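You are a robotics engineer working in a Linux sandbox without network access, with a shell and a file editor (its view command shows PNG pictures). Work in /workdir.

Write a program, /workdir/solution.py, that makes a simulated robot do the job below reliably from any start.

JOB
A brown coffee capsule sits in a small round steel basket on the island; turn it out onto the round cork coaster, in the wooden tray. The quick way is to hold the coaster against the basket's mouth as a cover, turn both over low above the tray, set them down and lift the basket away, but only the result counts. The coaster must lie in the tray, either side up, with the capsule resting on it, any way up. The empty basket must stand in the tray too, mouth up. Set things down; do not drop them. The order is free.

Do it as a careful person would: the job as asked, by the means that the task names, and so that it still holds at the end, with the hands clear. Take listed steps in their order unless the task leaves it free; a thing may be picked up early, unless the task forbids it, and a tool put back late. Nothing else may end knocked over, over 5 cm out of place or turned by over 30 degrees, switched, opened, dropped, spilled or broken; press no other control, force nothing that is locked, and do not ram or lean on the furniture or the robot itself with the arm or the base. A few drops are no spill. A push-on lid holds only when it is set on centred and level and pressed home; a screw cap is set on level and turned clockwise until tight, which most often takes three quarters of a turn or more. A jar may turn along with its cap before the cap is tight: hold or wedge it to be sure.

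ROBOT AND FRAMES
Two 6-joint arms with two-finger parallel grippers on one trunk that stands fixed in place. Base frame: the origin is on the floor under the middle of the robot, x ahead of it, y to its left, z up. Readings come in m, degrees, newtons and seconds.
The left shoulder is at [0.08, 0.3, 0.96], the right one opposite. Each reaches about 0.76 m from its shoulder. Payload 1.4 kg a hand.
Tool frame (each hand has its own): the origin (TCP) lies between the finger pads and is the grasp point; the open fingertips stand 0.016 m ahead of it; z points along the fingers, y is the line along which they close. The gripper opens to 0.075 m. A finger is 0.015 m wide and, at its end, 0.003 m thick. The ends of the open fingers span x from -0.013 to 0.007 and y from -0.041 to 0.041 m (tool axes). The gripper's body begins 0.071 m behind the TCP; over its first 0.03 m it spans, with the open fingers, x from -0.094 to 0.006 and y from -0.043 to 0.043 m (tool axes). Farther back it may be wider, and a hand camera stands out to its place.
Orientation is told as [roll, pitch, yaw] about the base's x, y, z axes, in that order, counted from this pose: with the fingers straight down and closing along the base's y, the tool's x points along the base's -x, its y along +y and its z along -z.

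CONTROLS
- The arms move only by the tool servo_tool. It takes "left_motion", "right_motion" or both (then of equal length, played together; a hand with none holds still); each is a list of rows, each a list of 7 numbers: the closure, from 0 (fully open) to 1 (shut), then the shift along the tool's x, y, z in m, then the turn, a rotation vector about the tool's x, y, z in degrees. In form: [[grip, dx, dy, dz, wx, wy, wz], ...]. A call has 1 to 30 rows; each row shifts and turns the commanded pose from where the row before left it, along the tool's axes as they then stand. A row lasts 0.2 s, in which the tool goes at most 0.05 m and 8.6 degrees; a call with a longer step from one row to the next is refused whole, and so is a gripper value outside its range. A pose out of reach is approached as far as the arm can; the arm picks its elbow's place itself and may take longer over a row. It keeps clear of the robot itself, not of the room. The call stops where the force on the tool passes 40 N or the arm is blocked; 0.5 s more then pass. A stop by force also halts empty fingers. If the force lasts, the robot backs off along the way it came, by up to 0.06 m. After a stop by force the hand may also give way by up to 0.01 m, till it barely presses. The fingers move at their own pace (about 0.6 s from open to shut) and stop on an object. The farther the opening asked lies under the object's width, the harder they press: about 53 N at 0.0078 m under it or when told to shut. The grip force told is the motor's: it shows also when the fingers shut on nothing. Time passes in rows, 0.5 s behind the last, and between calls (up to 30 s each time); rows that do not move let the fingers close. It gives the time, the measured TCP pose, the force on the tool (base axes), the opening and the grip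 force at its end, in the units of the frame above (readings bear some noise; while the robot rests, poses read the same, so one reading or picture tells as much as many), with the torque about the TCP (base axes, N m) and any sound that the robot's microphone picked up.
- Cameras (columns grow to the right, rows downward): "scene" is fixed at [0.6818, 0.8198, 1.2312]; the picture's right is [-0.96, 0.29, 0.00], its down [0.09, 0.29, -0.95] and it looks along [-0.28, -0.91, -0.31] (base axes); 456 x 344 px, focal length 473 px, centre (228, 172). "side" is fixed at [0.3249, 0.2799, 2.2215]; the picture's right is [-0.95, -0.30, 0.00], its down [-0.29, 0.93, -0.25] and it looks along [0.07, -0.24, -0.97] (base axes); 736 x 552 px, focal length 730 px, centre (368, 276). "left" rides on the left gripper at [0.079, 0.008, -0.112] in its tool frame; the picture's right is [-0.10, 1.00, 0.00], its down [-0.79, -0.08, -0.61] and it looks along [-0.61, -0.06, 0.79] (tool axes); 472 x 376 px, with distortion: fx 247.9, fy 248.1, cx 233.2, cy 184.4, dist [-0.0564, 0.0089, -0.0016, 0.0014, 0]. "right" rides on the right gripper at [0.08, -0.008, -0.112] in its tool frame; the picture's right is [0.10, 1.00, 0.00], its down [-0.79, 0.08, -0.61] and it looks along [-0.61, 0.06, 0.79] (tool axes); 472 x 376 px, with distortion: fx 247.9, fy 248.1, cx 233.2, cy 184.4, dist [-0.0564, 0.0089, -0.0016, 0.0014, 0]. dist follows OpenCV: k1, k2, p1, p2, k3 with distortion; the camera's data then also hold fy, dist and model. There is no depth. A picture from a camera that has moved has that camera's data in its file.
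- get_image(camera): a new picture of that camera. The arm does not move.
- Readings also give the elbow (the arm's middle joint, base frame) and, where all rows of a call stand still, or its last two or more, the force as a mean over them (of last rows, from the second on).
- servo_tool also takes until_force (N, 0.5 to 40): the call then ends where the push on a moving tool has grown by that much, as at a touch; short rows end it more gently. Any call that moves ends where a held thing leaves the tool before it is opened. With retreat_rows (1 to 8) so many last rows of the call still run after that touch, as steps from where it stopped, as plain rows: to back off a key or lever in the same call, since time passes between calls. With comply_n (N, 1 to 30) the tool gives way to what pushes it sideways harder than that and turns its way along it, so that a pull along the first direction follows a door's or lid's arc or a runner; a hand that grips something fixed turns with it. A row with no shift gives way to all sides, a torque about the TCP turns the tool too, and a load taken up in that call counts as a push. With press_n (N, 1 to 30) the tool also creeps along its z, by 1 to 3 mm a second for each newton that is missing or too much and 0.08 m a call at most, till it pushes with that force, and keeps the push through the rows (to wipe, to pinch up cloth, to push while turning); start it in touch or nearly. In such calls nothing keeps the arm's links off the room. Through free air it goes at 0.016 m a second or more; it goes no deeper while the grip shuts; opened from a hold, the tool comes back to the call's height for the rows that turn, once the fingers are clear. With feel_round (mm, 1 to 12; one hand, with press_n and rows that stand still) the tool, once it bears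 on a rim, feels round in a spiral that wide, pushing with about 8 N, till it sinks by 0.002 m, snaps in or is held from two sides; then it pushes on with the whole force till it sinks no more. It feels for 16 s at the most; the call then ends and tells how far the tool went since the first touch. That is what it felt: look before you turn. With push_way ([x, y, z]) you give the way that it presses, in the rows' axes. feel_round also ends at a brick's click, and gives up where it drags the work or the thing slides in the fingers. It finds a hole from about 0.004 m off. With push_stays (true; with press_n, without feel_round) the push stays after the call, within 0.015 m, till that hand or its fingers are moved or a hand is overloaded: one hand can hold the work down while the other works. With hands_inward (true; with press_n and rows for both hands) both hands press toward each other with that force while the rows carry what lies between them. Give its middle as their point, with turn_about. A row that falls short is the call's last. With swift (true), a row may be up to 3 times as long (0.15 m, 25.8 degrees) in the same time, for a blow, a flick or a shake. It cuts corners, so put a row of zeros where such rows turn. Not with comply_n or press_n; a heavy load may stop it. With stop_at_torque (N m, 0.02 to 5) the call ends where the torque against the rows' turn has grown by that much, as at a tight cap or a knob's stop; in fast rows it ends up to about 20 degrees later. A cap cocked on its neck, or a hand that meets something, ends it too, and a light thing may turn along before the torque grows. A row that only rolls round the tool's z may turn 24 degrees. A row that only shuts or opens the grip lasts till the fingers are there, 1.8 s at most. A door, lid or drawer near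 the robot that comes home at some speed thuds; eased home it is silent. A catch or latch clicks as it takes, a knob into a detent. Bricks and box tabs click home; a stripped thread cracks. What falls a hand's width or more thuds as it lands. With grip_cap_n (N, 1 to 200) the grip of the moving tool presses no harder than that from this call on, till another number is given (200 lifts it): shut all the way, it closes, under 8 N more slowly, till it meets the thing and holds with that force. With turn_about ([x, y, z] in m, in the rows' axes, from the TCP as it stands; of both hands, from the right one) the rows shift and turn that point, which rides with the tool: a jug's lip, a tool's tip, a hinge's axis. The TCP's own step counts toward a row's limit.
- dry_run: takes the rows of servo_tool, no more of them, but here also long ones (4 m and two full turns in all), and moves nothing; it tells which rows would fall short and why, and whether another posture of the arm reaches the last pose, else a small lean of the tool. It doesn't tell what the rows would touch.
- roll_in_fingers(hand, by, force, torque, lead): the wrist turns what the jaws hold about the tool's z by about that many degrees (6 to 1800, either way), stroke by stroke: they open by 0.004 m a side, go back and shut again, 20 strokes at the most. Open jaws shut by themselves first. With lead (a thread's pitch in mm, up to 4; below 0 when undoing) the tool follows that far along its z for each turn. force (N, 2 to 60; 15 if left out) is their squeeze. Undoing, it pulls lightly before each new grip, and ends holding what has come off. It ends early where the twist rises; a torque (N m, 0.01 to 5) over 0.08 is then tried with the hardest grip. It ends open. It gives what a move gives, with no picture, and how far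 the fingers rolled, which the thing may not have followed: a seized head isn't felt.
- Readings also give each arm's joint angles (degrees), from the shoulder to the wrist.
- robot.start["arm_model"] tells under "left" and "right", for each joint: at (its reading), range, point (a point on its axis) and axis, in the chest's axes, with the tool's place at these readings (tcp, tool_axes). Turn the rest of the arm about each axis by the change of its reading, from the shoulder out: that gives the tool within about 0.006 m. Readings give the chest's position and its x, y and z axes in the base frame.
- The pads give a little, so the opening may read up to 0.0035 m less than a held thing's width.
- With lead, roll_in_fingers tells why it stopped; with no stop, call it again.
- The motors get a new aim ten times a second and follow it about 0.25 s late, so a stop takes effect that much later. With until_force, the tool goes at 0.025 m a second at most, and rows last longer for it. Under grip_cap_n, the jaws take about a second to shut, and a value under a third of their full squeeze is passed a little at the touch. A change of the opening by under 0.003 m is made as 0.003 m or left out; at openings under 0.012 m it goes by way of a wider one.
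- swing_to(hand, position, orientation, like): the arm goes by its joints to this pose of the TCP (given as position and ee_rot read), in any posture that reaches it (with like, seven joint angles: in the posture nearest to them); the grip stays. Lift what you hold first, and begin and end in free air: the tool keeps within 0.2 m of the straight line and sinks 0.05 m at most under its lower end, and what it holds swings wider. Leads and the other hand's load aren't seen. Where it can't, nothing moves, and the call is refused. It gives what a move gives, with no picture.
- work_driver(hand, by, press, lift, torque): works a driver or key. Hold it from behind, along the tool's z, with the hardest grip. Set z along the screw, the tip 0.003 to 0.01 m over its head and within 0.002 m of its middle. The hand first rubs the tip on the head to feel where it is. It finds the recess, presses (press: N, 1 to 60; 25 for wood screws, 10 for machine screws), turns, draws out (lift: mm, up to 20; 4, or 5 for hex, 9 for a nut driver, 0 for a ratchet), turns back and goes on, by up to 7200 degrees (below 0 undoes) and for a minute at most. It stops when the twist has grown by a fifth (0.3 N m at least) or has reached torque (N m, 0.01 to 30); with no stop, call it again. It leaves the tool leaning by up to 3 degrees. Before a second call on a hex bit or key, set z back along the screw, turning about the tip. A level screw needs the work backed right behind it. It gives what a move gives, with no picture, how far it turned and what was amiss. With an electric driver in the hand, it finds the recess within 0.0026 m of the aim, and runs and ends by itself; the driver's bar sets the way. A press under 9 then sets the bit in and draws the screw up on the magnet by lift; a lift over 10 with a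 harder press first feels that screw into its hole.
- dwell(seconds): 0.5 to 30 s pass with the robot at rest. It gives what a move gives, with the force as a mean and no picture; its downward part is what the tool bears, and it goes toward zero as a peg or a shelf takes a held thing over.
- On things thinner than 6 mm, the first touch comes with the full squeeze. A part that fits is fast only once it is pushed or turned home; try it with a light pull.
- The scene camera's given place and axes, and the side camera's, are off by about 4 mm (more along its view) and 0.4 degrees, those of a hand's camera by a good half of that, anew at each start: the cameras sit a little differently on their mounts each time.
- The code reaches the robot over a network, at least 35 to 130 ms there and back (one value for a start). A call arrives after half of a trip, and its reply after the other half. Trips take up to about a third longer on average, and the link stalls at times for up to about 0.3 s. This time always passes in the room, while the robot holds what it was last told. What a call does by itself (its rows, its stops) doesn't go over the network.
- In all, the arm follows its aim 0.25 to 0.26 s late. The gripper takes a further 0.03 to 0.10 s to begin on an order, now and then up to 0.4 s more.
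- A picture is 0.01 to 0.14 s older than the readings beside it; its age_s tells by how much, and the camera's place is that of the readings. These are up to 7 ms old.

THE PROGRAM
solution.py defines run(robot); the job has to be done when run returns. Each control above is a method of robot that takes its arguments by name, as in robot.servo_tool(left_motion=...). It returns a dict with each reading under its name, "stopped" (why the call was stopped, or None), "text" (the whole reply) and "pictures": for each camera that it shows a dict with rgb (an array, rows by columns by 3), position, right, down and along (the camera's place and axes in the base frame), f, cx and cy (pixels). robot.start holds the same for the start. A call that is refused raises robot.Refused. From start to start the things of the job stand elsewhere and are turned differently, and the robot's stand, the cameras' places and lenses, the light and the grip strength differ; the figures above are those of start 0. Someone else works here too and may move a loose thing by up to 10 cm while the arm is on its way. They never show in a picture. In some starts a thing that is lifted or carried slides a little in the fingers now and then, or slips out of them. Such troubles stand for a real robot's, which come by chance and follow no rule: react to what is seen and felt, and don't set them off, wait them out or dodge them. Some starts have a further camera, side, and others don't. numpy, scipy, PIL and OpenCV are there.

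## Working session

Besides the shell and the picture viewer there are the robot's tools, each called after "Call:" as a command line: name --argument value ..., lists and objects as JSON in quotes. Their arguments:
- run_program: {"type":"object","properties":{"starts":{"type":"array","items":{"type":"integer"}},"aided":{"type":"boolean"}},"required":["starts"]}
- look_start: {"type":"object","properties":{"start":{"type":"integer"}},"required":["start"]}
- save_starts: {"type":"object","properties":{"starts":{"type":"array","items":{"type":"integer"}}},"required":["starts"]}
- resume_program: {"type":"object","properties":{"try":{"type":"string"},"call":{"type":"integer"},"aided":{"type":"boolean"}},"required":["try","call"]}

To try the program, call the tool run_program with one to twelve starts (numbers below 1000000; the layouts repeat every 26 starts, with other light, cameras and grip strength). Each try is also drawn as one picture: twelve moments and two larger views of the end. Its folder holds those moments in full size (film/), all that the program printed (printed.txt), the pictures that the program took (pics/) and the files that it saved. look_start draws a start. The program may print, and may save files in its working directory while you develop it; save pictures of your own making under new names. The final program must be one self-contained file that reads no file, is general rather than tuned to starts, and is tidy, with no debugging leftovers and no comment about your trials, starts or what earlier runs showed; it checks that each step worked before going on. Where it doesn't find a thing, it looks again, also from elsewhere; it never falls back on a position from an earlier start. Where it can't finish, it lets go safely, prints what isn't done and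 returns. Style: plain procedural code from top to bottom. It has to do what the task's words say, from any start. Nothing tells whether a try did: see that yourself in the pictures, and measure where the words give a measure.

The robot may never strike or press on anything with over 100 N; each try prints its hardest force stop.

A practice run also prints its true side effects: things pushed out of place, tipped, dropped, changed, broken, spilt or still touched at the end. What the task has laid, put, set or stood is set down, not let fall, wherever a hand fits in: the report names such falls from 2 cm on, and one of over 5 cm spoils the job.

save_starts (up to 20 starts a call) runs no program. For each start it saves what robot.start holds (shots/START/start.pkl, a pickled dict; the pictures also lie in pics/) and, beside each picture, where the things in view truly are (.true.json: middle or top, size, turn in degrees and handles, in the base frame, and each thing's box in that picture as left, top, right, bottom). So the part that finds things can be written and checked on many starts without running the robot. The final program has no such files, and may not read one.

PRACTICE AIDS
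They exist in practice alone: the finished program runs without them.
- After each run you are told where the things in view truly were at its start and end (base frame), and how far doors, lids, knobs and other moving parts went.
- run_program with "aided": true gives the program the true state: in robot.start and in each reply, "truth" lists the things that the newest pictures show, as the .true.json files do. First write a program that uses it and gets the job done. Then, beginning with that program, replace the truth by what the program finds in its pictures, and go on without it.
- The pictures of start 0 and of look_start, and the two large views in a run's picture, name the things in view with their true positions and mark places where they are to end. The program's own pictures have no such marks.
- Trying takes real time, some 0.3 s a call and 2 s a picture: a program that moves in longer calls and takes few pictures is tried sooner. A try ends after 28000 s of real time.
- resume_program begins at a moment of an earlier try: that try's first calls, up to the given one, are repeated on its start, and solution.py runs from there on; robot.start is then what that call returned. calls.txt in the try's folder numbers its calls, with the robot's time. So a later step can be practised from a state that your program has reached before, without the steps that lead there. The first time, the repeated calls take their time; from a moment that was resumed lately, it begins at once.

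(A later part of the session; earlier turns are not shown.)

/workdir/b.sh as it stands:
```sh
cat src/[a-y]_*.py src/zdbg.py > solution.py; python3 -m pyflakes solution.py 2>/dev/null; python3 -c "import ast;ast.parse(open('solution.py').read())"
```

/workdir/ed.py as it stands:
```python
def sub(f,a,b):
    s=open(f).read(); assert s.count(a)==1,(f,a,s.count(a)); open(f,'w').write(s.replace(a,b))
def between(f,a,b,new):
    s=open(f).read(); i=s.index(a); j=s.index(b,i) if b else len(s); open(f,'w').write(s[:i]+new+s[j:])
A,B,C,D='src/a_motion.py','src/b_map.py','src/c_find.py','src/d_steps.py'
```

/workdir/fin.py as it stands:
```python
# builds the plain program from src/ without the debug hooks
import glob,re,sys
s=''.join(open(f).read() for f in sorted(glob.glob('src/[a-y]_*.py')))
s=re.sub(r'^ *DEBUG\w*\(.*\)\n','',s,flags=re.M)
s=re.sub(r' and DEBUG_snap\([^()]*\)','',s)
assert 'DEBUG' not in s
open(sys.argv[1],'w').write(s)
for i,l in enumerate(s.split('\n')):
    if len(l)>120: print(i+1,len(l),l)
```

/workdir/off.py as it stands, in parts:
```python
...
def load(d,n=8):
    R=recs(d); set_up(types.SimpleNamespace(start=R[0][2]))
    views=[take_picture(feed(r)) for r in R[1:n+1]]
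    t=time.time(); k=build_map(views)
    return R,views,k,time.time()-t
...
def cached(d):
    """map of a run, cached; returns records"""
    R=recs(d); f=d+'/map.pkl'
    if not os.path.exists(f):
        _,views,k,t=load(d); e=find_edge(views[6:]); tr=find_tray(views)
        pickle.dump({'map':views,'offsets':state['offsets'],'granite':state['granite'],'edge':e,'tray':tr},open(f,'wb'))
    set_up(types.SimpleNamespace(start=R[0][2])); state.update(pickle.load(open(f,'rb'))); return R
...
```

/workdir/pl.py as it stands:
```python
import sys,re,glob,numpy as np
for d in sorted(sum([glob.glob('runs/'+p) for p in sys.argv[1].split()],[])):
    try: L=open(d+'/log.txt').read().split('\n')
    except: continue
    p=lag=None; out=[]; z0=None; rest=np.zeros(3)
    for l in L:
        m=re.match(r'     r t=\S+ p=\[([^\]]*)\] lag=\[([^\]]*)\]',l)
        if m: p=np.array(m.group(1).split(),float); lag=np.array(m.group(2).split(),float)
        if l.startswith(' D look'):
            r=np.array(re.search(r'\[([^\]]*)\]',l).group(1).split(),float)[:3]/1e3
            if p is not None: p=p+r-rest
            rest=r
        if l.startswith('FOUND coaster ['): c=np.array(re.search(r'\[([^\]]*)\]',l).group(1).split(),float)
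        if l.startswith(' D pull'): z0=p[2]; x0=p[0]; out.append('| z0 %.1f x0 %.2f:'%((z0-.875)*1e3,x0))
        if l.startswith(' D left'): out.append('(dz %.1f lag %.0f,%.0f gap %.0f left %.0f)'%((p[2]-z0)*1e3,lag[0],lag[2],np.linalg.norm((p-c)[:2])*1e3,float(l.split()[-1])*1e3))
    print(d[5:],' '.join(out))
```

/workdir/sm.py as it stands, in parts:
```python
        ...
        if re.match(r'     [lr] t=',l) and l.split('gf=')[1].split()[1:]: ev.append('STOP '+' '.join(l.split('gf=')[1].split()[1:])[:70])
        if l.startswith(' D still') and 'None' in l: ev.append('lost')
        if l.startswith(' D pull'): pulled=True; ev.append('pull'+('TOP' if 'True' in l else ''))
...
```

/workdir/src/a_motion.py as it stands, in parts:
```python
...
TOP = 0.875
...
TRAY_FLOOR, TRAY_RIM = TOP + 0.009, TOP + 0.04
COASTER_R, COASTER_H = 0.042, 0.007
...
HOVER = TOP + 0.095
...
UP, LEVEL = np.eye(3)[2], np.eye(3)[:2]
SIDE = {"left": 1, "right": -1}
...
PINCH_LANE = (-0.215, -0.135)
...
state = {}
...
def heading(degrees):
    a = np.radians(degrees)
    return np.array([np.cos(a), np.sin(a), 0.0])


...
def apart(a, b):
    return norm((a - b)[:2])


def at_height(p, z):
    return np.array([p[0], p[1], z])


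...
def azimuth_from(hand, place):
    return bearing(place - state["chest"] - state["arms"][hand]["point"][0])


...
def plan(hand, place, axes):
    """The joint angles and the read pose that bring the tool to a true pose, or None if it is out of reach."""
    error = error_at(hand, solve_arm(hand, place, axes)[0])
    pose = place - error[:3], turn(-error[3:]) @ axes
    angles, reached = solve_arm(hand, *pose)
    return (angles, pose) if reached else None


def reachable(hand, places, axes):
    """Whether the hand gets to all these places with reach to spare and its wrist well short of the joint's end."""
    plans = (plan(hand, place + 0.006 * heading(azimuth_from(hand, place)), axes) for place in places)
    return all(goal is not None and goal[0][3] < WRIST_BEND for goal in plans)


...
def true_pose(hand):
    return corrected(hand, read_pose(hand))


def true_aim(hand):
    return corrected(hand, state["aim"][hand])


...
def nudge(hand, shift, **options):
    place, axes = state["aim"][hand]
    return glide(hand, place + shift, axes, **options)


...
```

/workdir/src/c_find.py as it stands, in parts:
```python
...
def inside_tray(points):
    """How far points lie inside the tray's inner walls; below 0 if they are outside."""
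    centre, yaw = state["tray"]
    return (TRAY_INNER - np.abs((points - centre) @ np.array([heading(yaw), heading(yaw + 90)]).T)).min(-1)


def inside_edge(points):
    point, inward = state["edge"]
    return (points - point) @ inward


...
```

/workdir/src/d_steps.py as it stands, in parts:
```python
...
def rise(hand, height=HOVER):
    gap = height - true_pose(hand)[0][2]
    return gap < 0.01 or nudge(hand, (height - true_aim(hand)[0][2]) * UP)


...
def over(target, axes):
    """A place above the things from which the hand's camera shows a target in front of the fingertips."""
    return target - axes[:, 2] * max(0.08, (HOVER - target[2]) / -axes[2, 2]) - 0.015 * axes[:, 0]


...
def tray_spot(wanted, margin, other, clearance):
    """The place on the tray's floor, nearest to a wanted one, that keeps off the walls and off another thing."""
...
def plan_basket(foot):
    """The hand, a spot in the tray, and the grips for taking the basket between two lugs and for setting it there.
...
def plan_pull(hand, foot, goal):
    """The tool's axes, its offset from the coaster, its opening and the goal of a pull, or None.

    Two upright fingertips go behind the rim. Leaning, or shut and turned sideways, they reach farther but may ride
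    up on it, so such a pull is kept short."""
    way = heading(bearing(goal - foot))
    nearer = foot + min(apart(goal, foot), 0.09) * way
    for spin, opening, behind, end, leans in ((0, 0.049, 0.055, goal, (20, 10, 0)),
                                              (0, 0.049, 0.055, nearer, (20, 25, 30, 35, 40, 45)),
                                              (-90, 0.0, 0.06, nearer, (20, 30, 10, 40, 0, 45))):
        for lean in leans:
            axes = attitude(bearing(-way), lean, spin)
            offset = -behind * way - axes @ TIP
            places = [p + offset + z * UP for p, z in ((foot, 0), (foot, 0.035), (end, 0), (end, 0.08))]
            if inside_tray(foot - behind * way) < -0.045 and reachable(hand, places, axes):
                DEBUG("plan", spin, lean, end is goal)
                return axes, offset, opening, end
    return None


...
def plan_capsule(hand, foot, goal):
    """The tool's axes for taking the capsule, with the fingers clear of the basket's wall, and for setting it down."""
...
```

```bash
cd /workdir && cat > t31.py <<'E'
exec(open('off.py').read())
import json
R=cached('runs/020_start606')
DEBUG=lambda *a:None
rng=np.random.default_rng(1)
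def cam(p,g):
    c=p+g[1]+g[0]@[.079,0,-.112]; return '(%3.0f %4.0f)'%((c[2]-TRAY_RIM)*1e3,(-inside_tray(c)-.015)*1e3)
def lean(a): return np.degrees(np.arccos(-a[2,2]))
for s in range(26):
    T=json.load(open(glob.glob('shots/%d/pics/*scene.true.json'%s)[0])); T=T if isinstance(T,list) else T.get('things',T)
    T={t['name']:t for t in T if 'centre' in t}
    state['tray']=(at_height(T['wooden tray']['centre'],TOP),T['wooden tray']['yaw']+90)
    foot=at_height(T['moka basket']['centre'],TOP); out='%2d %s'%(s,foot[:2].round(2))
    for wb in (86,80):
        WRIST_BEND=np.radians(wb)
        for h in SIDE: state['offsets'][h]*=0; state['rest'][h]*=0
        state['at']={'coaster':None}; state['misses']=dict.fromkeys(SIDE,0)
        w=plan_basket(foot)
        if w is None: out+=' | NONE'; continue
        hand,spot,g=w
        out+=' | %s %2.0f %s %s'%(hand[0],lean(g[0][0]),cam(foot,g[0]),cam(spot,g[1]))
        state['at']['basket']=spot
        cs=tray_spot(state["tray"][0] + [0.02, 0.05, 0.0], 0.075, "basket", 0.13)
        a=plan_capsule('left',spot+0.004*UP,cs); out+=' cap %s'%(None if a is None else '%.0f'%lean(a[0]))
    print(out)
E
python3 t31.py
```

```text
 0 [ 0.56 -0.12] | r 36 ( 28  192) ( 37   46) cap 15 | r 36 ( 28  192) ( 37   46) cap 20
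 1 [ 0.51 -0.02] | l 31 ( 40   85) ( 49   42) cap 10 | l 31 ( 40   85) ( 49   42) cap 10
 2 [ 0.51 -0.02] | l 31 ( 40   90) ( 49   43) cap 15 | l 31 ( 40   90) ( 49   43) cap 15
 3 [ 0.51 -0.07] | l 36 ( 28   85) ( 37   49) cap 15 | l 36 ( 28   85) ( 37   49) cap 15
 4 [ 0.51 -0.02] | l 31 ( 40   65) ( 49   43) cap 10 | l 31 ( 40   65) ( 49   43) cap 10
 5 [ 0.51 -0.07] | r 36 ( 28  198) ( 37   17) cap 10 | r 36 ( 28  198) ( 37   17) cap 10
 6 [ 0.46 -0.07] | r 26 ( 52  144) ( 61    9) cap 10 | r 26 ( 52  144) ( 61    9) cap 10
 7 [ 0.56 -0.02] | l 41 ( 16   28) ( 25   48) cap 20 | l 41 ( 16   28) ( 25   48) cap 20
 8 [ 0.56 -0.02] | l 41 ( 16  105) ( 25   42) cap 20 | l 41 ( 16  105) ( 25   42) cap 20
 9 [ 0.51 -0.12] | r 36 ( 28  195) ( 37   42) cap 15 | r 36 ( 28  195) ( 37   42) cap 15
10 [ 0.51 -0.07] | r 36 ( 28  186) ( 37   17) cap 10 | r 36 ( 28  186) ( 37   17) cap 15
11 [ 0.46 -0.07] | l 31 ( 40  110) ( 49   42) cap 10 | l 31 ( 40  110) ( 49   42) cap 10
12 [ 0.51 -0.07] | l 36 ( 28   85) ( 37   49) cap 15 | l 36 ( 28   85) ( 37   49) cap 15
13 [ 0.46 -0.12] | r 31 ( 40  190) ( 49   36) cap 10 | r 31 ( 40  190) ( 49   36) cap 10
14 [ 0.51 -0.07] | l 36 ( 28   85) ( 37   49) cap 15 | l 36 ( 28   85) ( 37   49) cap 15
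15 [ 0.46 -0.02] | l 26 ( 52   53) ( 61   36) cap 10 | l 26 ( 52   53) ( 61   36) cap 10
16 [ 0.56 -0.07] | r 41 ( 16  179) ( 25   39) cap 15 | r 41 ( 16  179) ( 25   39) cap 15
17 [ 0.51 -0.07] | l 36 ( 28   85) ( 37   49) cap 15 | l 36 ( 28   85) ( 37   49) cap 15
18 [ 0.51 -0.07] | r 36 ( 28  144) ( 37   50) cap 10 | r 36 ( 28  144) ( 37   50) cap 15
19 [ 0.46 -0.07] | r 31 ( 40  157) ( 49   31) cap 10 | r 31 ( 40  157) ( 49   31) cap 10
20 [ 0.51 -0.12] | r 36 ( 28  195) ( 37   42) cap 15 | r 36 ( 28  195) ( 37   42) cap 15
21 [ 0.51 -0.07] | r 36 ( 28  167) ( 37   38) cap 10 | r 36 ( 28  167) ( 37   38) cap 15
22 [ 0.51 -0.07] | l 36 ( 28  117) ( 37   42) cap 10 | l 36 ( 28  117) ( 37   42) cap 15
23 [ 0.51 -0.07] | l 36 ( 28   77) ( 37   46) cap 10 | l 36 ( 28   77) ( 37   46) cap 10
24 [ 0.51 -0.07] | l 36 ( 28   98) ( 37   46) cap 10 | l 36 ( 28   98) ( 37   46) cap 10
25 [ 0.51 -0.12] | r 36 ( 28  195) ( 37   42) cap 15 | r 36 ( 28  195) ( 37   42) cap 15
```

Call:
run_program --starts '[5218,13,25,5216,5220,44,12,41]' --aided true

```text
start 5218: the program ran to its end; ended at 208 s after 183 calls; force stops 0; side effects: none; picture: runs/028_start5218/film.png
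truly, at the start (base frame, m): cork coaster middle [0.584, -0.231, 0.878], turned 0.0 degrees; wooden tray top [0.49, 0.216, 0.884], turned -83.0 degrees; coffee capsule middle [0.51, -0.07, 0.892], turned -90.0 degrees; moka basket middle [0.51, -0.07, 0.888], turned -90.0 degrees; wooden tray middle [0.49, 0.216, 0.895], turned -83.0 degrees; egg middle [0.733, -0.267, 0.9], turned 167.0 degrees; egg middle [0.745, -0.323, 0.9], turned 157.0 degrees; earthenware dish middle [0.75, -0.29, 0.891], turned 85.0 degrees
truly, at the end (base frame, m): cork coaster middle [0.5, 0.259, 0.887], turned 36.0 degrees; wooden tray top [0.49, 0.216, 0.884], turned -83.0 degrees; coffee capsule middle [0.507, 0.259, 0.904], turned -45.0 degrees; moka basket middle [0.455, 0.125, 0.897], turned -63.0 degrees; wooden tray middle [0.49, 0.216, 0.895], turned -83.0 degrees
basket coaster capsule

start 13: the program ran to its end; ended at 214 s after 185 calls; force stops 0; side effects: none; picture: runs/028_start13/film.png
truly, at the start (base frame, m): cork coaster middle [0.505, -0.284, 0.878], turned -115.0 degrees; wooden tray top [0.46, 0.2, 0.884], turned -90.0 degrees; coffee capsule middle [0.46, -0.12, 0.892], turned -90.0 degrees; moka basket middle [0.46, -0.12, 0.888], turned -90.0 degrees; wooden tray middle [0.46, 0.2, 0.895], turned -90.0 degrees; egg middle [0.683, -0.317, 0.9], turned 167.0 degrees; egg middle [0.695, -0.373, 0.9], turned 157.0 degrees; earthenware dish middle [0.7, -0.34, 0.891], turned 85.0 degrees; teaspoon middle [0.68, -0.5, 0.877], turned -21.0 degrees; egg middle [0.732, -0.325, 0.901], turned -50.0 degrees
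truly, at the end (base frame, m): cork coaster middle [0.479, 0.242, 0.887], turned -87.0 degrees; wooden tray top [0.46, 0.2, 0.884], turned -90.0 degrees; coffee capsule middle [0.483, 0.237, 0.904], turned -69.0 degrees; moka basket middle [0.412, 0.104, 0.897], turned -84.0 degrees; wooden tray middle [0.46, 0.2, 0.895], turned -90.0 degrees
basket coaster capsule

start 25: the program ran to its end; ended at 215 s after 180 calls; force stops 0; side effects: none; picture: runs/028_start25/film.png
truly, at the start (base frame, m): cork coaster middle [0.43, -0.274, 0.878], turned -78.0 degrees; wooden tray top [0.51, 0.2, 0.884], turned -90.0 degrees; coffee capsule middle [0.51, -0.12, 0.892], turned -90.0 degrees; moka basket middle [0.51, -0.12, 0.888], turned -90.0 degrees; wooden tray middle [0.51, 0.2, 0.895], turned -90.0 degrees
truly, at the end (base frame, m): cork coaster middle [0.525, 0.239, 0.887], turned -53.0 degrees; wooden tray top [0.51, 0.2, 0.884], turned -90.0 degrees; coffee capsule middle [0.532, 0.236, 0.904], turned -65.0 degrees; moka basket middle [0.462, 0.106, 0.897], turned -82.0 degrees; wooden tray middle [0.51, 0.2, 0.895], turned -90.0 degrees
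basket coaster capsule

start 5216: the program ran to its end; ended at 300 s after 255 calls; force stops 0; side effects: none; picture: runs/028_start5216/film.png
truly, at the start (base frame, m): cork coaster middle [0.585, -0.251, 0.878], turned 127.0 degrees; wooden tray top [0.517, 0.229, 0.884], turned 89.0 degrees; coffee capsule middle [0.56, -0.07, 0.892], turned -90.0 degrees; moka basket middle [0.56, -0.07, 0.888], turned -90.0 degrees; wooden tray middle [0.517, 0.229, 0.895], turned 89.0 degrees
truly, at the end (base frame, m): cork coaster middle [0.528, 0.279, 0.887], turned 158.0 degrees; wooden tray top [0.517, 0.229, 0.884], turned 89.0 degrees; coffee capsule middle [0.532, 0.277, 0.904], turned -96.0 degrees; moka basket middle [0.464, 0.134, 0.897], turned -97.0 degrees; wooden tray middle [0.517, 0.229, 0.895], turned 89.0 degrees
basket coaster t=84  ["right hand out of reach, approached as far as the arm can: row 2 (row 2: the arm can't t
t=86  ["right hand out of reach, approached as far as the arm can: row 1 (row 1: the arm can't t
t=88  ["right hand out of reach, approached as far as the arm can: row 1 (row 1: the arm can't t
t=89  ["right hand out of reach, approached as far as the arm can: row 1 (row 1: the arm can't t
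t=91  ["right hand out of reach, approached as far as the arm can: row 1 (row 1: the arm can't t
t=92  ["right hand out of reach, approached as far as the arm can: row 1 (row 1: the arm can't t
t=94  ["right hand out of reach, approached as far as the arm can: row 1 (row 1: the arm can't t
coaster capsule

start 5220: the program ran to its end; ended at 231 s after 191 calls; force stops 0; side effects: none; picture: runs/028_start5220/film.png
truly, at the start (base frame, m): cork coaster middle [0.57, -0.274, 0.878], turned -55.0 degrees; wooden tray top [0.51, 0.2, 0.884], turned -90.0 degrees; coffee capsule middle [0.51, -0.12, 0.892], turned -90.0 degrees; moka basket middle [0.51, -0.12, 0.888], turned -90.0 degrees; wooden tray middle [0.51, 0.2, 0.895], turned -90.0 degrees; egg middle [0.733, -0.317, 0.9], turned 167.0 degrees; egg middle [0.745, -0.373, 0.9], turned 157.0 degrees; earthenware dish middle [0.75, -0.34, 0.891], turned 85.0 degrees
truly, at the end (base frame, m): cork coaster middle [0.528, 0.243, 0.887], turned -24.0 degrees; wooden tray top [0.51, 0.2, 0.884], turned -90.0 degrees; coffee capsule middle [0.534, 0.241, 0.904], turned -97.0 degrees; moka basket middle [0.453, 0.105, 0.897], turned -91.0 degrees; wooden tray middle [0.51, 0.2, 0.895], turned -90.0 degrees
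basket coaster capsule

start 44: the program ran to its end; ended at 210 s after 186 calls; force stops 0; side effects: none; picture: runs/028_start44/film.png
truly, at the start (base frame, m): cork coaster middle [0.584, -0.231, 0.878], turned 0.0 degrees; wooden tray top [0.49, 0.216, 0.884], turned -83.0 degrees; coffee capsule middle [0.51, -0.07, 0.892], turned -90.0 degrees; moka basket middle [0.51, -0.07, 0.888], turned -90.0 degrees; wooden tray middle [0.49, 0.216, 0.895], turned -83.0 degrees; egg middle [0.733, -0.267, 0.9], turned 167.0 degrees; egg middle [0.745, -0.323, 0.9], turned 157.0 degrees; earthenware dish middle [0.75, -0.29, 0.891], turned 85.0 degrees
truly, at the end (base frame, m): cork coaster middle [0.496, 0.26, 0.887], turned 38.0 degrees; wooden tray top [0.49, 0.216, 0.884], turned -83.0 degrees; coffee capsule middle [0.502, 0.263, 0.904], turned -53.0 degrees; moka basket middle [0.457, 0.132, 0.897], turned -62.0 degrees; wooden tray middle [0.49, 0.216, 0.895], turned -83.0 degrees
basket coaster capsule

start 12: the program ran to its end; ended at 216 s after 193 calls; force stops 0; side effects: none; picture: runs/028_start12/film.png
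truly, at the start (base frame, m): cork coaster middle [0.592, -0.217, 0.878], turned 65.0 degrees; wooden tray top [0.51, 0.25, 0.884], turned -90.0 degrees; coffee capsule middle [0.51, -0.07, 0.892], turned -90.0 degrees; moka basket middle [0.51, -0.07, 0.888], turned -90.0 degrees; wooden tray middle [0.51, 0.25, 0.895], turned -90.0 degrees; egg middle [0.733, -0.267, 0.9], turned 167.0 degrees; egg middle [0.745, -0.323, 0.9], turned 157.0 degrees; earthenware dish middle [0.75, -0.29, 0.891], turned 85.0 degrees
truly, at the end (base frame, m): cork coaster middle [0.527, 0.297, 0.887], turned 94.0 degrees; wooden tray top [0.51, 0.25, 0.884], turned -90.0 degrees; coffee capsule middle [0.529, 0.298, 0.904], turned -48.0 degrees; moka basket middle [0.469, 0.165, 0.897], turned -61.0 degrees; wooden tray middle [0.51, 0.25, 0.895], turned -90.0 degrees
basket coaster capsule

start 41: the program ran to its end; ended at 193 s after 154 calls; force stops 0; side effects: none; picture: runs/028_start41/film.png
truly, at the start (base frame, m): cork coaster middle [0.392, -0.191, 0.878], turned 46.0 degrees; wooden tray top [0.425, 0.26, 0.884], turned -89.0 degrees; coffee capsule middle [0.46, -0.02, 0.892], turned -90.0 degrees; moka basket middle [0.46, -0.02, 0.888], turned -90.0 degrees; wooden tray middle [0.425, 0.26, 0.895], turned -89.0 degrees; teaspoon middle [0.68, -0.4, 0.877], turned -21.0 degrees; egg middle [0.695, -0.273, 0.9], turned 157.0 degrees; egg middle [0.683, -0.217, 0.9], turned 167.0 degrees; earthenware dish middle [0.7, -0.24, 0.891], turned 85.0 degrees
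truly, at the end (base frame, m): cork coaster middle [0.447, 0.299, 0.887], turned 79.0 degrees; wooden tray top [0.425, 0.26, 0.884], turned -89.0 degrees; coffee capsule middle [0.456, 0.296, 0.904], turned -49.0 degrees; moka basket middle [0.39, 0.173, 0.897], turned -73.0 degrees; wooden tray middle [0.425, 0.26, 0.895], turned -89.0 degrees
basket coaster capsule
```

```bash
cd /workdir && sed -i "s/        if l.startswith(' D still') and/        if l.startswith(' D plan'): ev.append('plan '+' '.join(w[2:]))\n        if l.startswith(' D STAY'): ev.append('STAY')\n        if l.startswith(' D still') and/" sm.py; python3 sm.py '028_*' | cut -c1-600; python3 pl.py '028_*' | cut -c1-420
```

```text
028_start12 |basket; left 36; grip w6.8 d3; |coaster; plan 0 35 False; MOVED coaster [-0.036  0.049]; MOVED coaster [-0.016  0.02 ]; plan 0 25 False; pull 22 4 0; plan 0 20 True; pull 27 3 -0; sight 0.44; sight 0.66; x9; grip w6.0 d5; |capsule; grip w25.9 d1
028_start13 |basket; right 31; grip w5.6 d2; |coaster; plan 0 20 True; pull 30 5 1; plan 0 20 True; pull 30 6 1; sight 0.60; sight 0.63; x13; grip w6.9 d6; |capsule; grip w25.7 d4
028_start25 |basket; right 36; grip w6.2 d2; |coaster; plan 0 20 True; pull 36 -2; plan 0 20 True; pull 30 5 -0; sight 0.50; sight 0.81; x9; grip w6.2 d6; |capsule; grip w26.2 d0
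028_start41 |basket; left 21; grip w6.2 d4; |coaster; plan 0 20 True; pull 31 4 1; sight 0.58; sight 0.70; x12; grip w6.9 d6; |capsule; grip w28.3 d0
028_start44 |basket; left 36; grip w6.1 d6; |coaster; plan 0 35 False; pull 14 2 -1; plan 0 20 True; pull 32 4 -0; sight 0.32; sight 0.51; x8; grip w6.1 d6; |capsule; grip w25.7 d1
028_start5216 |basket; right 41; grip w6.0 d7; |coaster; plan 0 30 False; MOVED coaster [ 0.009 -0.054]; TEXT ["right hand out of reach, approached as far as the arm can: row 2 (row 2: ; STAY; TEXT ["right hand out of reach, approached as far as the arm can: row 1 (row 1: ; STAY; TEXT ["right hand out of reach, approached as far as the arm can: row 1 (row 1: ; STAY; TEXT ["right hand out of reach, approached as far as the arm can: row 1 (row 1: ; STAY; TEXT ["right hand out of reach, approached as far as the arm can: row 1 (row 1: ; STAY; TEXT ["right hand out of reach, approached as far as th
028_start5218 |basket; left 36; grip w6.1 d8; |coaster; plan 0 35 False; pull 16 3 -0; plan 0 20 True; pull 30 3 -1; sight 0.40; sight 0.69; x8; grip w6.1 d6; |capsule; grip w24.1 d0
028_start5220 |basket; right 36; grip w6.0 d5; |coaster; plan 0 30 False; MOVED coaster [0.051 0.038]; plan 0 40 False; pull 18 2 -2; plan 0 20 True; pull 24 5 -0; sight 0.76; sight 0.90; x10; grip w6.1 d4; |capsule; grip w26.9 d3
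028_start12 | z0 16.9 x0 0.58: (dz 0.1 lag 14,7 gap 34 left 22) (dz -0.1 lag 14,7 gap 34 left 4) (dz -0.2 lag 14,7 gap 34 left 0) | z0 16.7 x0 0.49: (dz -0.2 lag 18,8 gap 35 left 27) (dz 0.2 lag 16,8 gap 35 left 3) (dz 0.1 lag 16,8 gap 34 left -0)
028_start13 | z0 11.8 x0 0.54: (dz 0.3 lag 17,8 gap 34 left 30) (dz 0.6 lag 18,8 gap 34 left 5) (dz 0.1 lag 18,8 gap 35 left 1) | z0 12.1 x0 0.42: (dz 0.1 lag 20,9 gap 35 left 30) (dz -0.6 lag 20,8 gap 34 left 6) (dz -0.2 lag 20,8 gap 34 left 1)
028_start25 | z0 19.1 x0 0.44: (dz -0.3 lag 6,7 gap 28 left 36) (dz 0.4 lag 3,7 gap 28 left -2) | z0 18.7 x0 0.47: (dz -0.3 lag 16,8 gap 29 left 30) (dz -0.3 lag 15,8 gap 28 left 5) (dz 0.0 lag 14,8 gap 28 left -0)
028_start41 | z0 16.3 x0 0.45: (dz 0.2 lag 20,7 gap 33 left 31) (dz 0.0 lag 19,7 gap 32 left 4) (dz 0.0 lag 19,7 gap 32 left 1)
028_start44 | z0 16.9 x0 0.63: (dz -3.8 lag 13,6 gap 33 left 14) (dz -3.8 lag 13,6 gap 32 left 2) (dz -3.8 lag 13,6 gap 33 left -1) | z0 13.9 x0 0.55: (dz -0.1 lag 19,6 gap 34 left 32) (dz 0.0 lag 17,6 gap 33 left 4) (dz -0.1 lag 16,6 gap 33 left -0)
028_start5216 | z0 14.8 x0 0.63: (dz 0.1 lag 11,7 gap 34 left 18) (dz 0.0 lag 12,6 gap 34 left 3) (dz 0.2 lag 12,6 gap 34 left 1) | z0 15.1 x0 0.56: (dz 0.6 lag 17,7 gap 37 left 28) (dz 0.6 lag 17,7 gap 37 left 4) (dz 0.6 lag 16,7 gap 37 left -0) | z0 15.4 x0 0.51: (dz -0.3 lag 17,7 gap 38 left 23) (dz -0.2 lag 18,7 gap 36 left 6) (dz -0.1 lag 18,7 gap 37 left 1)
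028_start5218 | z0 16.6 x0 0.63: (dz 0.2 lag 13,6 gap 34 left 16) (dz -0.2 lag 13,6 gap 34 left 3) (dz -0.2 lag 13,6 gap 34 left -0) | z0 16.6 x0 0.55: (dz 0.2 lag 20,6 gap 36 left 30) (dz 0.5 lag 18,6 gap 35 left 3) (dz 0.5 lag 17,6 gap 35 left -1)
028_start5220 | z0 12.7 x0 0.66: (dz 2.8 lag 11,10 gap 32 left 18) (dz 2.1 lag 11,9 gap 32 left 2) (dz 2.1 lag 10,8 gap 32 left -2) | z0 13.1 x0 0.57: (dz -0.1 lag 15,7 gap 36 left 24) (dz 0.0 lag 16,7 gap 36 left 5) (dz -0.1 lag 15,7 gap 36 left -0)
```

```bash
cd /workdir && awk '/D carry coaster/,0' runs/028_start5216/log.txt | cut -c1-420 | head -60
```

```text
 D carry coaster
 D plan 0 30 False
     r t=80.8 p=[ 0.5589 -0.2475  0.9716] lag=[ 0.5 -2.5 -5.7] w=0.0746 F=[11.6, 2.1, 3.7] gf=0.2 
  PIC 19 right 
 D look 451 [ 3.8 -0.4 -0.4  0.1  0.1 -0.1]
 D coaster island [ 0.5877 -0.2537  0.882 ] 0.9775 0.6658
 D still coaster [ 0.0003 -0.0002  0.    ]
FOUND coaster [ 0.59  -0.256  0.875] true [0.585, -0.251, 0.878] yaw 127.0 tilt 0
     r t=82.8 p=[ 0.6333 -0.2698  0.926 ] lag=[1.3 0.7 5.8] w=0.0489 F=[-13.3, -1.5, -3.3] gf=0.1 
  PIC 20 right 
 D look 98 [ 4.8  2.6 -0.7  0.1  0.1  0. ]
 D coaster island [ 0.598 -0.308  0.882] 0.963 0.7004
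 D still coaster [ 0.0096 -0.0552  0.    ]
FOUND coaster [ 0.5996 -0.3112  0.875 ] true [0.594, -0.305, 0.878] yaw 127.0 tilt 0
     r t=84.3 p=[ 0.633  -0.2668  0.942 ] lag=[ -0.1   0.7 -28. ] w=0.0489 F=[-2.8, 0.7, -0.3] gf=0.0 
  TEXT ["right hand out of reach, approached as far as the arm can: row 2 (row 2: the arm can't take that pose from this posture; short by 0.016 m and 0.0 degrees)"]
 D STAY right
     r t=86.0 p=[ 0.6322 -0.2665  0.952 ] lag=[ -0.8   0.3 -18.1] w=0.0489 F=[-1.9, 0.1, 0.7] gf=0.0 
  TEXT ["right hand out of reach, approached as far as the arm can: row 1 (row 1: the arm can't take that pose from this posture; short by 0.007 m and 0.0 degrees)"]
 D STAY right
 D coaster island [ 0.4096 -0.5012  0.882 ] -9.0 0.0
 D coaster tray [ 0.4096 -0.5012  0.891 ] -9.0 0.0
     r t=87.6 p=[ 0.6322 -0.2654  0.953 ] lag=[  0.    1.1 -17. ] w=0.0489 F=[2.5, -0.4, -1.6] gf=0.1 
  TEXT ["right hand out of reach, approached as far as the arm can: row 1 (row 1: the arm can't take that pose from this posture; short by 0.015 m and 0.0 degrees)"]
 D STAY right
     r t=89.2 p=[ 0.631  -0.2654  0.9524] lag=[ -1.2   0.  -17.6] w=0.0489 F=[0.6, -0.2, -0.4] gf=0.0 
  TEXT ["right hand out of reach, approached as far as the arm can: row 1 (row 1: the arm can't take that pose from this posture; short by 0.013 m and 0.0 degrees)"]
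 D STAY right
     r t=90.8 p=[ 0.6313 -0.266   0.9522] lag=[  0.3  -0.6 -17.8] w=0.0489 F=[0.8, 0.3, -0.2] gf=0.2 
  TEXT ["right hand out of reach, approached as far as the arm can: row 1 (row 1: the arm can't take that pose from this posture; short by 0.015 m and 0.0 degrees)"]
 D STAY right
     r t=92.4 p=[ 0.6312 -0.2663  0.9522] lag=[ -0.1  -0.2 -17.8] w=0.0489 F=[1.0, 1.1, -1.3] gf=0.1 
  TEXT ["right hand out of reach, approached as far as the arm can: row 1 (row 1: the arm can't take that pose from this posture; short by 0.016 m and 0.0 degrees)"]
 D STAY right
 D coaster island [ 0.2   -0.55   0.882] -9.0 0.0
 D coaster tray [ 0.2   -0.55   0.891] -9.0 0.0
     r t=94.2 p=[ 0.6305 -0.2664  0.9495] lag=[ -0.7  -0.1 -20.5] w=0.0489 F=[2.0, 0.4, -0.8] gf=0.0 
  TEXT ["right hand out of reach, approached as far as the arm can: row 1 (row 1: the arm can't take that pose from this posture; short by 0.015 m and 0.0 degrees)"]
 D STAY right
     r t=98.4 p=[ 0.2409 -0.5223  1.0405] lag=[ 0.9 -2.3  0.7] w=0.0489 F=[4.2, -3.6, 4.4] gf=0.0 
     l t=100.4 p=[0.3587 0.3292 1.0513] lag=[-1.3 -0.8  1.3] w=0.075 F=[-3.4, 0.8, -3.0] gf=0.0 
  PIC 21 left 
 D look 107 [-0.2  1.3  0.1 -0.  -0.   0.3]
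     l t=102.9 p=[0.3784 0.0825 1.0497] lag=[-1.6  2.5 -0.3] w=0.075 F=[-2.9, 1.4, -1.6] gf=0.0 
  PIC 22 left 
 D look 564 [-0.5 -0.6  0.4  0.3  0.   0.1]
     l t=106.0 p=[0.45   0.1591 1.0464] lag=[-0.  -0.9 -3.6] w=0.075 F=[2.4, -2.0, 0.2] gf=0.1 
  PIC 23 left 
 D look 356 [ 0.8 -1.3  0.2 -0.2  0.  -0.2]
     l t=108.2 p=[0.4527 0.3798 1.0477] lag=[ 2.7 -0.2 -2.3] w=0.075 F=[6.9, 0.4, 4.6] gf=0.0 
  PIC 24 left 
 D look 92 [ 0.4  0.3  0.4 -0.1  0.1  0. ]
 D tray [0.52  0.23  0.905] 0.7676 0
 D coaster island [0.686 0.62  0.882] 0.6239 0.3072
 D coaster tray [0.512 0.098 0.891] 0.0607 0.0273
FOUND coaster None true [0.594, -0.305, 0.878] yaw 127.0 tilt 0
     l t=112.5 p=[0.3614 0.3307 1.0481] lag=[ 1.5  0.7 -1.9] w=0.075 F=[-3.4, -0.8, -2.5] gf=0.1 
  PIC 25 left 
 D look 104 [ 0.3  0.   0.1  0.  -0.  -0. ]
     l t=115.0 p=[0.3768 0.0801 1.0517] lag=[-3.2  0.1  1.7] w=0.075 F=[-6.6, 6.0, -5.3] gf=0.0 
```

```bash
cd /workdir && grep -n -A4 '^def rise' src/*.py && python3 - <<'E'
from ed import *
import glob
f=[g for g in (A,B,C,D) if 'def rise' in open(g).read()][0]
between(f,'def rise','def park','''def rise(hand, height=HOVER):
    """Take the tool up to a height, drawing it back on the way if the arm's reach needs that."""
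    if true_pose(hand)[0][2] < height - 0.01:
        place, axes = true_aim(hand)
        ways = [(height - place[2]) * UP - back * heading(azimuth_from(hand, place)) for back in np.arange(5) * 0.012]
        nudge(hand, next((way for way in ways if plan(hand, place + way, axes) is not None), ways[0]))
    return true_pose(hand)[0][2] > height - 0.03


''')
E
sh b.sh; cat > t32.py <<'E'
exec(open('off.py').read())
R=cached('runs/020_start606')
last={}
def DEBUG(*a): last['p']=a
for h in SIDE: state['offsets'][h]*=0; state['rest'][h]*=0
state['tray']=(np.array([.5,.25,TOP]),0)
for ex in (0.31,0.41):
  state['edge']=(np.array([ex,0,0]),heading(0)); inward=state['edge'][1]
  for wb in (86,80):
    WRIST_BEND=np.radians(wb); print('edge',ex,'wb',wb)
    for y in np.arange(-0.45,0.0,0.06):
        s='%5.2f '%y
        for x in np.arange(ex+0.03,0.72,0.03):
            foot=np.array([x,y,TOP])
            goals = [foot + (0.0135 - inside_edge(foot)) * inward]
            lane = np.array([foot[0], np.clip(foot[1], *PINCH_LANE), TOP])
            if apart(lane, foot) > 0.03 and inside_edge(foot) > COASTER_R: goals.insert(0, lane + (0.06 - inside_edge(lane)) * inward)
            r='  --- '
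            for k,g in enumerate(goals):
                if plan_pull('right',foot,g) is not None:
                    a=last['p']; r=' %s%s%02d%s'%('L' if k==0 and len(goals)>1 else ' ','s' if a[1] else ' ',a[2],'!' if a[3] else ' '); break
            s+=r
        print(s)
E
python3 t32.py
```

```text
src/d_steps.py:5:def rise(hand, height=HOVER):
src/d_steps.py-6-    gap = height - true_pose(hand)[0][2]
src/d_steps.py-7-    return gap < 0.01 or nudge(hand, (height - true_aim(hand)[0][2]) * UP)
src/d_steps.py-8-
src/d_steps.py-9-
edge 0.31 wb 86
-0.45    20! L 20! L 20! L 20! L 20! L 20! L 25  L 30  L 35  L 45    45   s45   --- 
-0.39    20! L 20! L 20! L 20! L 20! L 20! L 20! L 25  L 35  L 40  L 45   s40   --- 
-0.33    20! L 20! L 20! L 20! L 20! L 20! L 20! L 25  L 30  L 35  L 45  Ls45   --- 
-0.27    20! L 20! L 20! L 20! L 20! L 20! L 20! L 25  L 30  L 35  L 45  Ls45   --- 
-0.21    20!   20!   20!   20!   20!   20!   20!   25    30    40    45   s45   --- 
-0.15    20!   20!   20!   20!   20!   20!   25    30    35    40    45   ---   --- 
-0.09    20! L 20! L 20! L 20! L 20! L 20! L 25  L 35  L 40  L 45  Ls45   ---   --- 
-0.03    20! L 20! L 20! L 20! L 25  L 30  L 35  L 40  L 45  Ls45   ---   ---   --- 
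edge 0.31 wb 80
-0.45    20! L 20! L 20! L 20! L 20! L 20! L 25  L 30  L 35  L 45    45   s45   --- 
-0.39    20! L 20! L 20! L 20! L 20! L 20! L 20! L 25  L 35  L 40  L 45   s40   --- 
-0.33    20! L 20! L 20! L 20! L 20! L 20! L 20! L 25  L 30  L 35  L 45  Ls45   --- 
-0.27    20! L 20! L 20! L 20! L 20! L 20! L 20! L 25  L 30  L 35  L 45  Ls45   --- 
-0.21    20!   20!   20!   20!   20!   20!   20!   25    30    40    45   s45   --- 
-0.15    20!   20!   20!   20!   20!   20!   25    30    35    40    45   ---   --- 
-0.09    20! L 20! L 20! L 20! L 20! L 20! L 25  L 35  L 40  L 45  Ls45   ---   --- 
-0.03    20! L 20! L 20! L 20! L 25  L 30  L 35  L 40  L 45  Ls45   ---   ---   --- 
edge 0.41 wb 86
-0.45    20! L 10! L 20! L 25  L 35  L 40    45   s40   s45   --- 
-0.39    20! L 10! L 20! L 20! L 30  L 40  L 45    45   s45   --- 
-0.33    20! L 10! L 20! L 20! L 25  L 35  L 40  Ls45   s45   --- 
-0.27    20! L 10! L 20! L 20! L 25  L 35  L 40  L 45   s45   --- 
-0.21    20!   20!   20!   20!   30    35    40    45   ---   --- 
-0.15    20!   20!   20!   25    30    35    45   s45   ---   --- 
-0.09    20! L 20! L 25  L 30  L 35  L 40  L 45  Ls45   ---   --- 
-0.03    20! L 25  L 30  L 35  L 40  L 45  Ls45   ---   ---   --- 
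edge 0.41 wb 80
-0.45    20! L 25  L 25  L 25  L 35  L 40    45   s40   s45   --- 
-0.39    20!   20! L 25  L 25  L 30  L 40  L 45    45   s45   --- 
-0.33    20!   20! L 30  L 20! L 30  L 35  L 40  Ls45   s45   --- 
-0.27    20!   20! L 20! L 20! L 25  L 35  L 40  L 45   s45   --- 
-0.21    20!   20!   20!   20!   30    35    40    45   ---   --- 
-0.15    20!   20!   20!   25    30    35    45   s45   ---   --- 
-0.09    20! L 25  L 25  L 30  L 35  L 40  L 45  Ls45   ---   --- 
-0.03    20! L 25  L 30  L 35  L 40  L 45  Ls45   ---   ---   --- 
```

```bash
cd /workdir && python3 - <<'E'
from ed import *
sub(D,'(0, 0.049, 0.055, nearer, (20, 25, 30, 35, 40, 45)),','(0, 0.049, 0.055, nearer, (20, 25, 10, 30, 0, 35, 40, 45, -10)),')
E
sh b.sh; sed -i 's/for ex in (0.31,0.41)/for ex in (0.31,0.36,0.41)/; s/for wb in (86,80)/for wb in (80,)/; s/np.arange(ex+0.03,0.72,0.03)/np.arange(ex+0.025,0.60,0.02)/; s/np.arange(-0.45,0.0,0.06)/np.arange(-0.43,-0.05,0.04)/' t32.py; python3 t32.py; python3 - <<'E'
import json,glob,numpy as np
for s in range(26):
    T=json.load(open(glob.glob('/workdir/shots/%d/pics/*scene.true.json'%s)[0])); T=T if isinstance(T,list) else T.get('things',T)
    T={t['name']:t for t in T if 'centre' in t}
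    c=T.get('cork coaster'); b=T['moka basket']['centre']
    print(s,c and c['centre'][:2],'edge %.2f'%(b[0]-0.15),end=' | ')
E
```

```text
edge 0.31 wb 80
-0.43    20! L 10! L 20! L 20! L 20! L 20! L 20! L 20! L 20! L 20! L 25  L 30  L 35  L 40 
-0.39    20! L 10! L 20! L 20! L 20! L 20! L 20! L 20! L 20! L 20! L 25  L 25  L 30  L 35 
-0.35    20! L 10! L 20! L 20! L 20! L 20! L 20! L 20! L 20! L 20! L 20! L 25  L 30  L 35 
-0.31    20! L 10! L 20! L 20! L 20! L 20! L 20! L 20! L 20! L 20! L 20! L 25  L 30  L 35 
-0.27    20! L 10! L 20! L 20! L 20! L 20! L 20! L 20! L 20! L 20! L 20! L 25  L 30  L 35 
-0.23    20!   20!   20!   20!   20!   20!   20!   20!   20!   20!   20!   25    30    35 
-0.19    20!   20!   20!   20!   20!   20!   20!   20!   20!   20!   25    30    30    35 
-0.15    20!   20!   20!   20!   20!   20!   20!   20!   20!   20!   25    30    35    40 
-0.11    20!   20!   20!   20!   20!   20!   20!   20!   20!   25    30    35    35    40 
-0.07    20! L 20! L 20! L 20! L 20! L 20! L 20! L 20! L 25  L 30  L 30  L 35  L 40  L 45 
edge 0.36 wb 80
-0.43    20! L 10! L 10! L 20! L 20! L 20! L 20! L 25  L 30  L 30  L 35 
-0.39    20! L 10! L 10! L 20! L 20! L 20! L 20! L 20! L 25  L 30  L 35 
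-0.35    20! L 10! L 10! L 20! L 20! L 20! L 20! L 20! L 25  L 30  L 35 
-0.31    20! L 10! L 10! L 20! L 20! L 20! L 20! L 20! L 25  L 30  L 30 
-0.27    20! L 00! L 20! L 20! L 20! L 20! L 20! L 20! L 25  L 30  L 30 
-0.23    20!   20!   20!   20!   20!   20!   20!   20!   25    30    30 
-0.19    20!   20!   20!   20!   20!   20!   20!   20!   25    30    35 
-0.15    20!   20!   20!   20!   20!   20!   20!   25    30    30    35 
-0.11    20!   20!   20!   20!   20!   20!   25    25    30    35    40 
-0.07    20! L 20! L 20! L 20! L 20! L 25  L 25  L 30  L 35  L 35  L 40 
edge 0.41 wb 80
-0.43    20!   20! L 25  L 25  L 25  L 25  L 30  L 35  L 40 
-0.39    20!   20!   20! L 30  L 25  L 25  L 30  L 35  L 40 
-0.35    20!   20!   20! L 35  L 25  L 20! L 25  L 30  L 35 
-0.31    20! L -10    20!   20! L 20! L 20! L 25  L 30  L 35 
-0.27    20! L 00!   20! L 20! L 20! L 20! L 25  L 30  L 35 
-0.23    20!   20!   20!   20!   20!   20!   25    30    35 
-0.19    20!   20!   20!   20!   20!   25    30    30    35 
-0.15    20!   20!   20!   20!   20!   25    30    35    40 
-0.11    20!   20!   20!   20!   25    30    35    35    40 
-0.07    20! L 40  L 25  L 25  L 30  L 30  L 35  L 40  L 45 
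0 [0.541, -0.309] edge 0.41 | 1 [0.466, -0.143] edge 0.36 | 2 [0.504, -0.192] edge 0.36 | 3 [0.438, -0.258] edge 0.36 | 4 [0.518, -0.184] edge 0.36 | 5 [0.468, -0.233] edge 0.36 | 6 [0.485, -0.188] edge 0.31 | 7 [0.477, -0.194] edge 0.41 | 8 [0.515, -0.183] edge 0.41 | 9 [0.476, -0.304] edge 0.36 | 10 [0.425, -0.244] edge 0.36 | 11 [0.454, -0.22] edge 0.31 | 12 [0.592, -0.217] edge 0.36 | 13 [0.505, -0.284] edge 0.31 | 14 [0.474, -0.228] edge 0.36 | 15 [0.392, -0.191] edge 0.31 | 16 [0.585, -0.251] edge 0.41 | 17 [0.475, -0.242] edge 0.36 | 18 [0.584, -0.231] edge 0.36 | 19 [0.377, -0.232] edge 0.31 | 20 [0.57, -0.274] edge 0.36 | 21 [0.479, -0.194] edge 0.36 | 22 [0.547, -0.254] edge 0.36 | 23 [0.491, -0.211] edge 0.36 | 24 [0.559, -0.223] edge 0.36 | 25 [0.43, -0.274] edge 0.36 | 
```

```bash
cd /workdir && python3 - <<'E'
from ed import *
sub(D,'(20, 25, 10, 30, 0, 35, 40, 45, -10)','(20, 25, 10, 30, 0, 35, 40, 45)')
sub(D,'''            places = [p + offset + z * UP for p, z in ((foot, 0), (foot, 0.035), (end, 0), (end, 0.08))]
            if inside_tray(foot - behind * way) < -0.045 and reachable(hand, places, axes):
''','''            places = [p + offset + z * UP for p in (foot, end) for z in (0, 0.035)]
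            if (inside_tray(foot - behind * way) < -0.045 and reachable(hand, places, axes)
                    and plan(hand, over(foot + 0.015 * UP, axes), axes) is not None):
''')
E
sh b.sh; sed -i 's/for ex in (0.31,0.36,0.41)/for ex in (0.31,0.41)/; s/np.arange(ex+0.025,0.60,0.02)/np.arange(ex+0.025,0.70,0.02)/' t32.py; python3 t32.py
```

```text
edge 0.31 wb 80
-0.43    20! L 20! L 20! L 20! L 20! L 20! L 20! L 20! L 20! L 20! L 25  L 30  L 35  L 40  L 40  L 45   s40   s45   --- 
-0.39    20! L 20! L 20! L 20! L 20! L 20! L 20! L 20! L 20! L 20! L 25  L 25  L 30  L 35  L 40  L 45  Ls45   s45   --- 
-0.35    20! L 20! L 20! L 20! L 20! L 20! L 20! L 20! L 20! L 20! L 20! L 25  L 30  L 35  L 40  L 45  Ls45   s45   --- 
-0.31    20! L 20! L 20! L 20! L 20! L 20! L 20! L 20! L 20! L 20! L 20! L 25  L 30  L 35  L 40  L 40  L 45   s45   --- 
-0.27    20! L 10! L 20! L 20! L 20! L 20! L 20! L 20! L 20! L 20! L 20! L 25  L 30  L 35  L 40  L 40  L 45  Ls45   --- 
-0.23    20!   20!   20!   20!   20!   20!   20!   20!   20!   20!   20!   25    30    35    40    45    45   s45   --- 
-0.19    20!   20!   20!   20!   20!   20!   20!   20!   20!   20!   25    30    30    35    40    45   s45   ---   --- 
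-0.15    20!   20!   20!   20!   20!   20!   20!   20!   20!   20!   25    30    35    40    40    45   s45   ---   --- 
-0.11    20!   20!   20!   20!   20!   20!   20!   20!   20!   25    30    35    35    40    45   s45   ---   ---   --- 
-0.07    20! L 20! L 20! L 20! L 20! L 20! L 20! L 20! L 25  L 30  L 30  L 35  L 40  L 45  L 45  Ls45   ---   ---   --- 
edge 0.41 wb 80
-0.43    20! L 20! L 20! L 20! L 20! L 25  L 30  L 35  L 40  L 45    45   s40   s45   --- 
-0.39    20! L 20! L 20! L 20! L 20! L 25  L 30  L 35  L 40  L 45  L 45   s40   s45   --- 
-0.35    20! L 20! L 20! L 20! L 20! L 20! L 25  L 30  L 35  L 40  L 45    45   s45   --- 
-0.31    20! L 10! L 20! L 20! L 20! L 20! L 25  L 30  L 35  L 40  L 45  Ls45   s45   --- 
-0.27    20! L 10! L 10! L 20! L 20! L 20! L 25  L 30  L 35  L 40  L 45  L 45   s45   --- 
-0.23    20!   20!   20!   20!   20!   20!   25    30    35    40    45    45   s45   --- 
-0.19    20!   20!   20!   20!   20!   25    30    30    35    40    45   s45   ---   --- 
-0.15    20!   20!   20!   20!   20!   25    30    35    40    40    45   s45   ---   --- 
-0.11    20!   20!   20!   20!   25    30    35    35    40    45   s45   ---   ---   --- 
-0.07    20! L 25  L 20! L 25  L 30  L 30  L 35  L 40  L 45  L 45  Ls45   ---   ---   --- 
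```

```bash
cd /workdir && python3 fin.py solution.py && python3 -m pyflakes solution.py; grep -c DEBUG solution.py; cp solution.py final_029.py
```

```text
0
python3.13: No module named pyflakes
```

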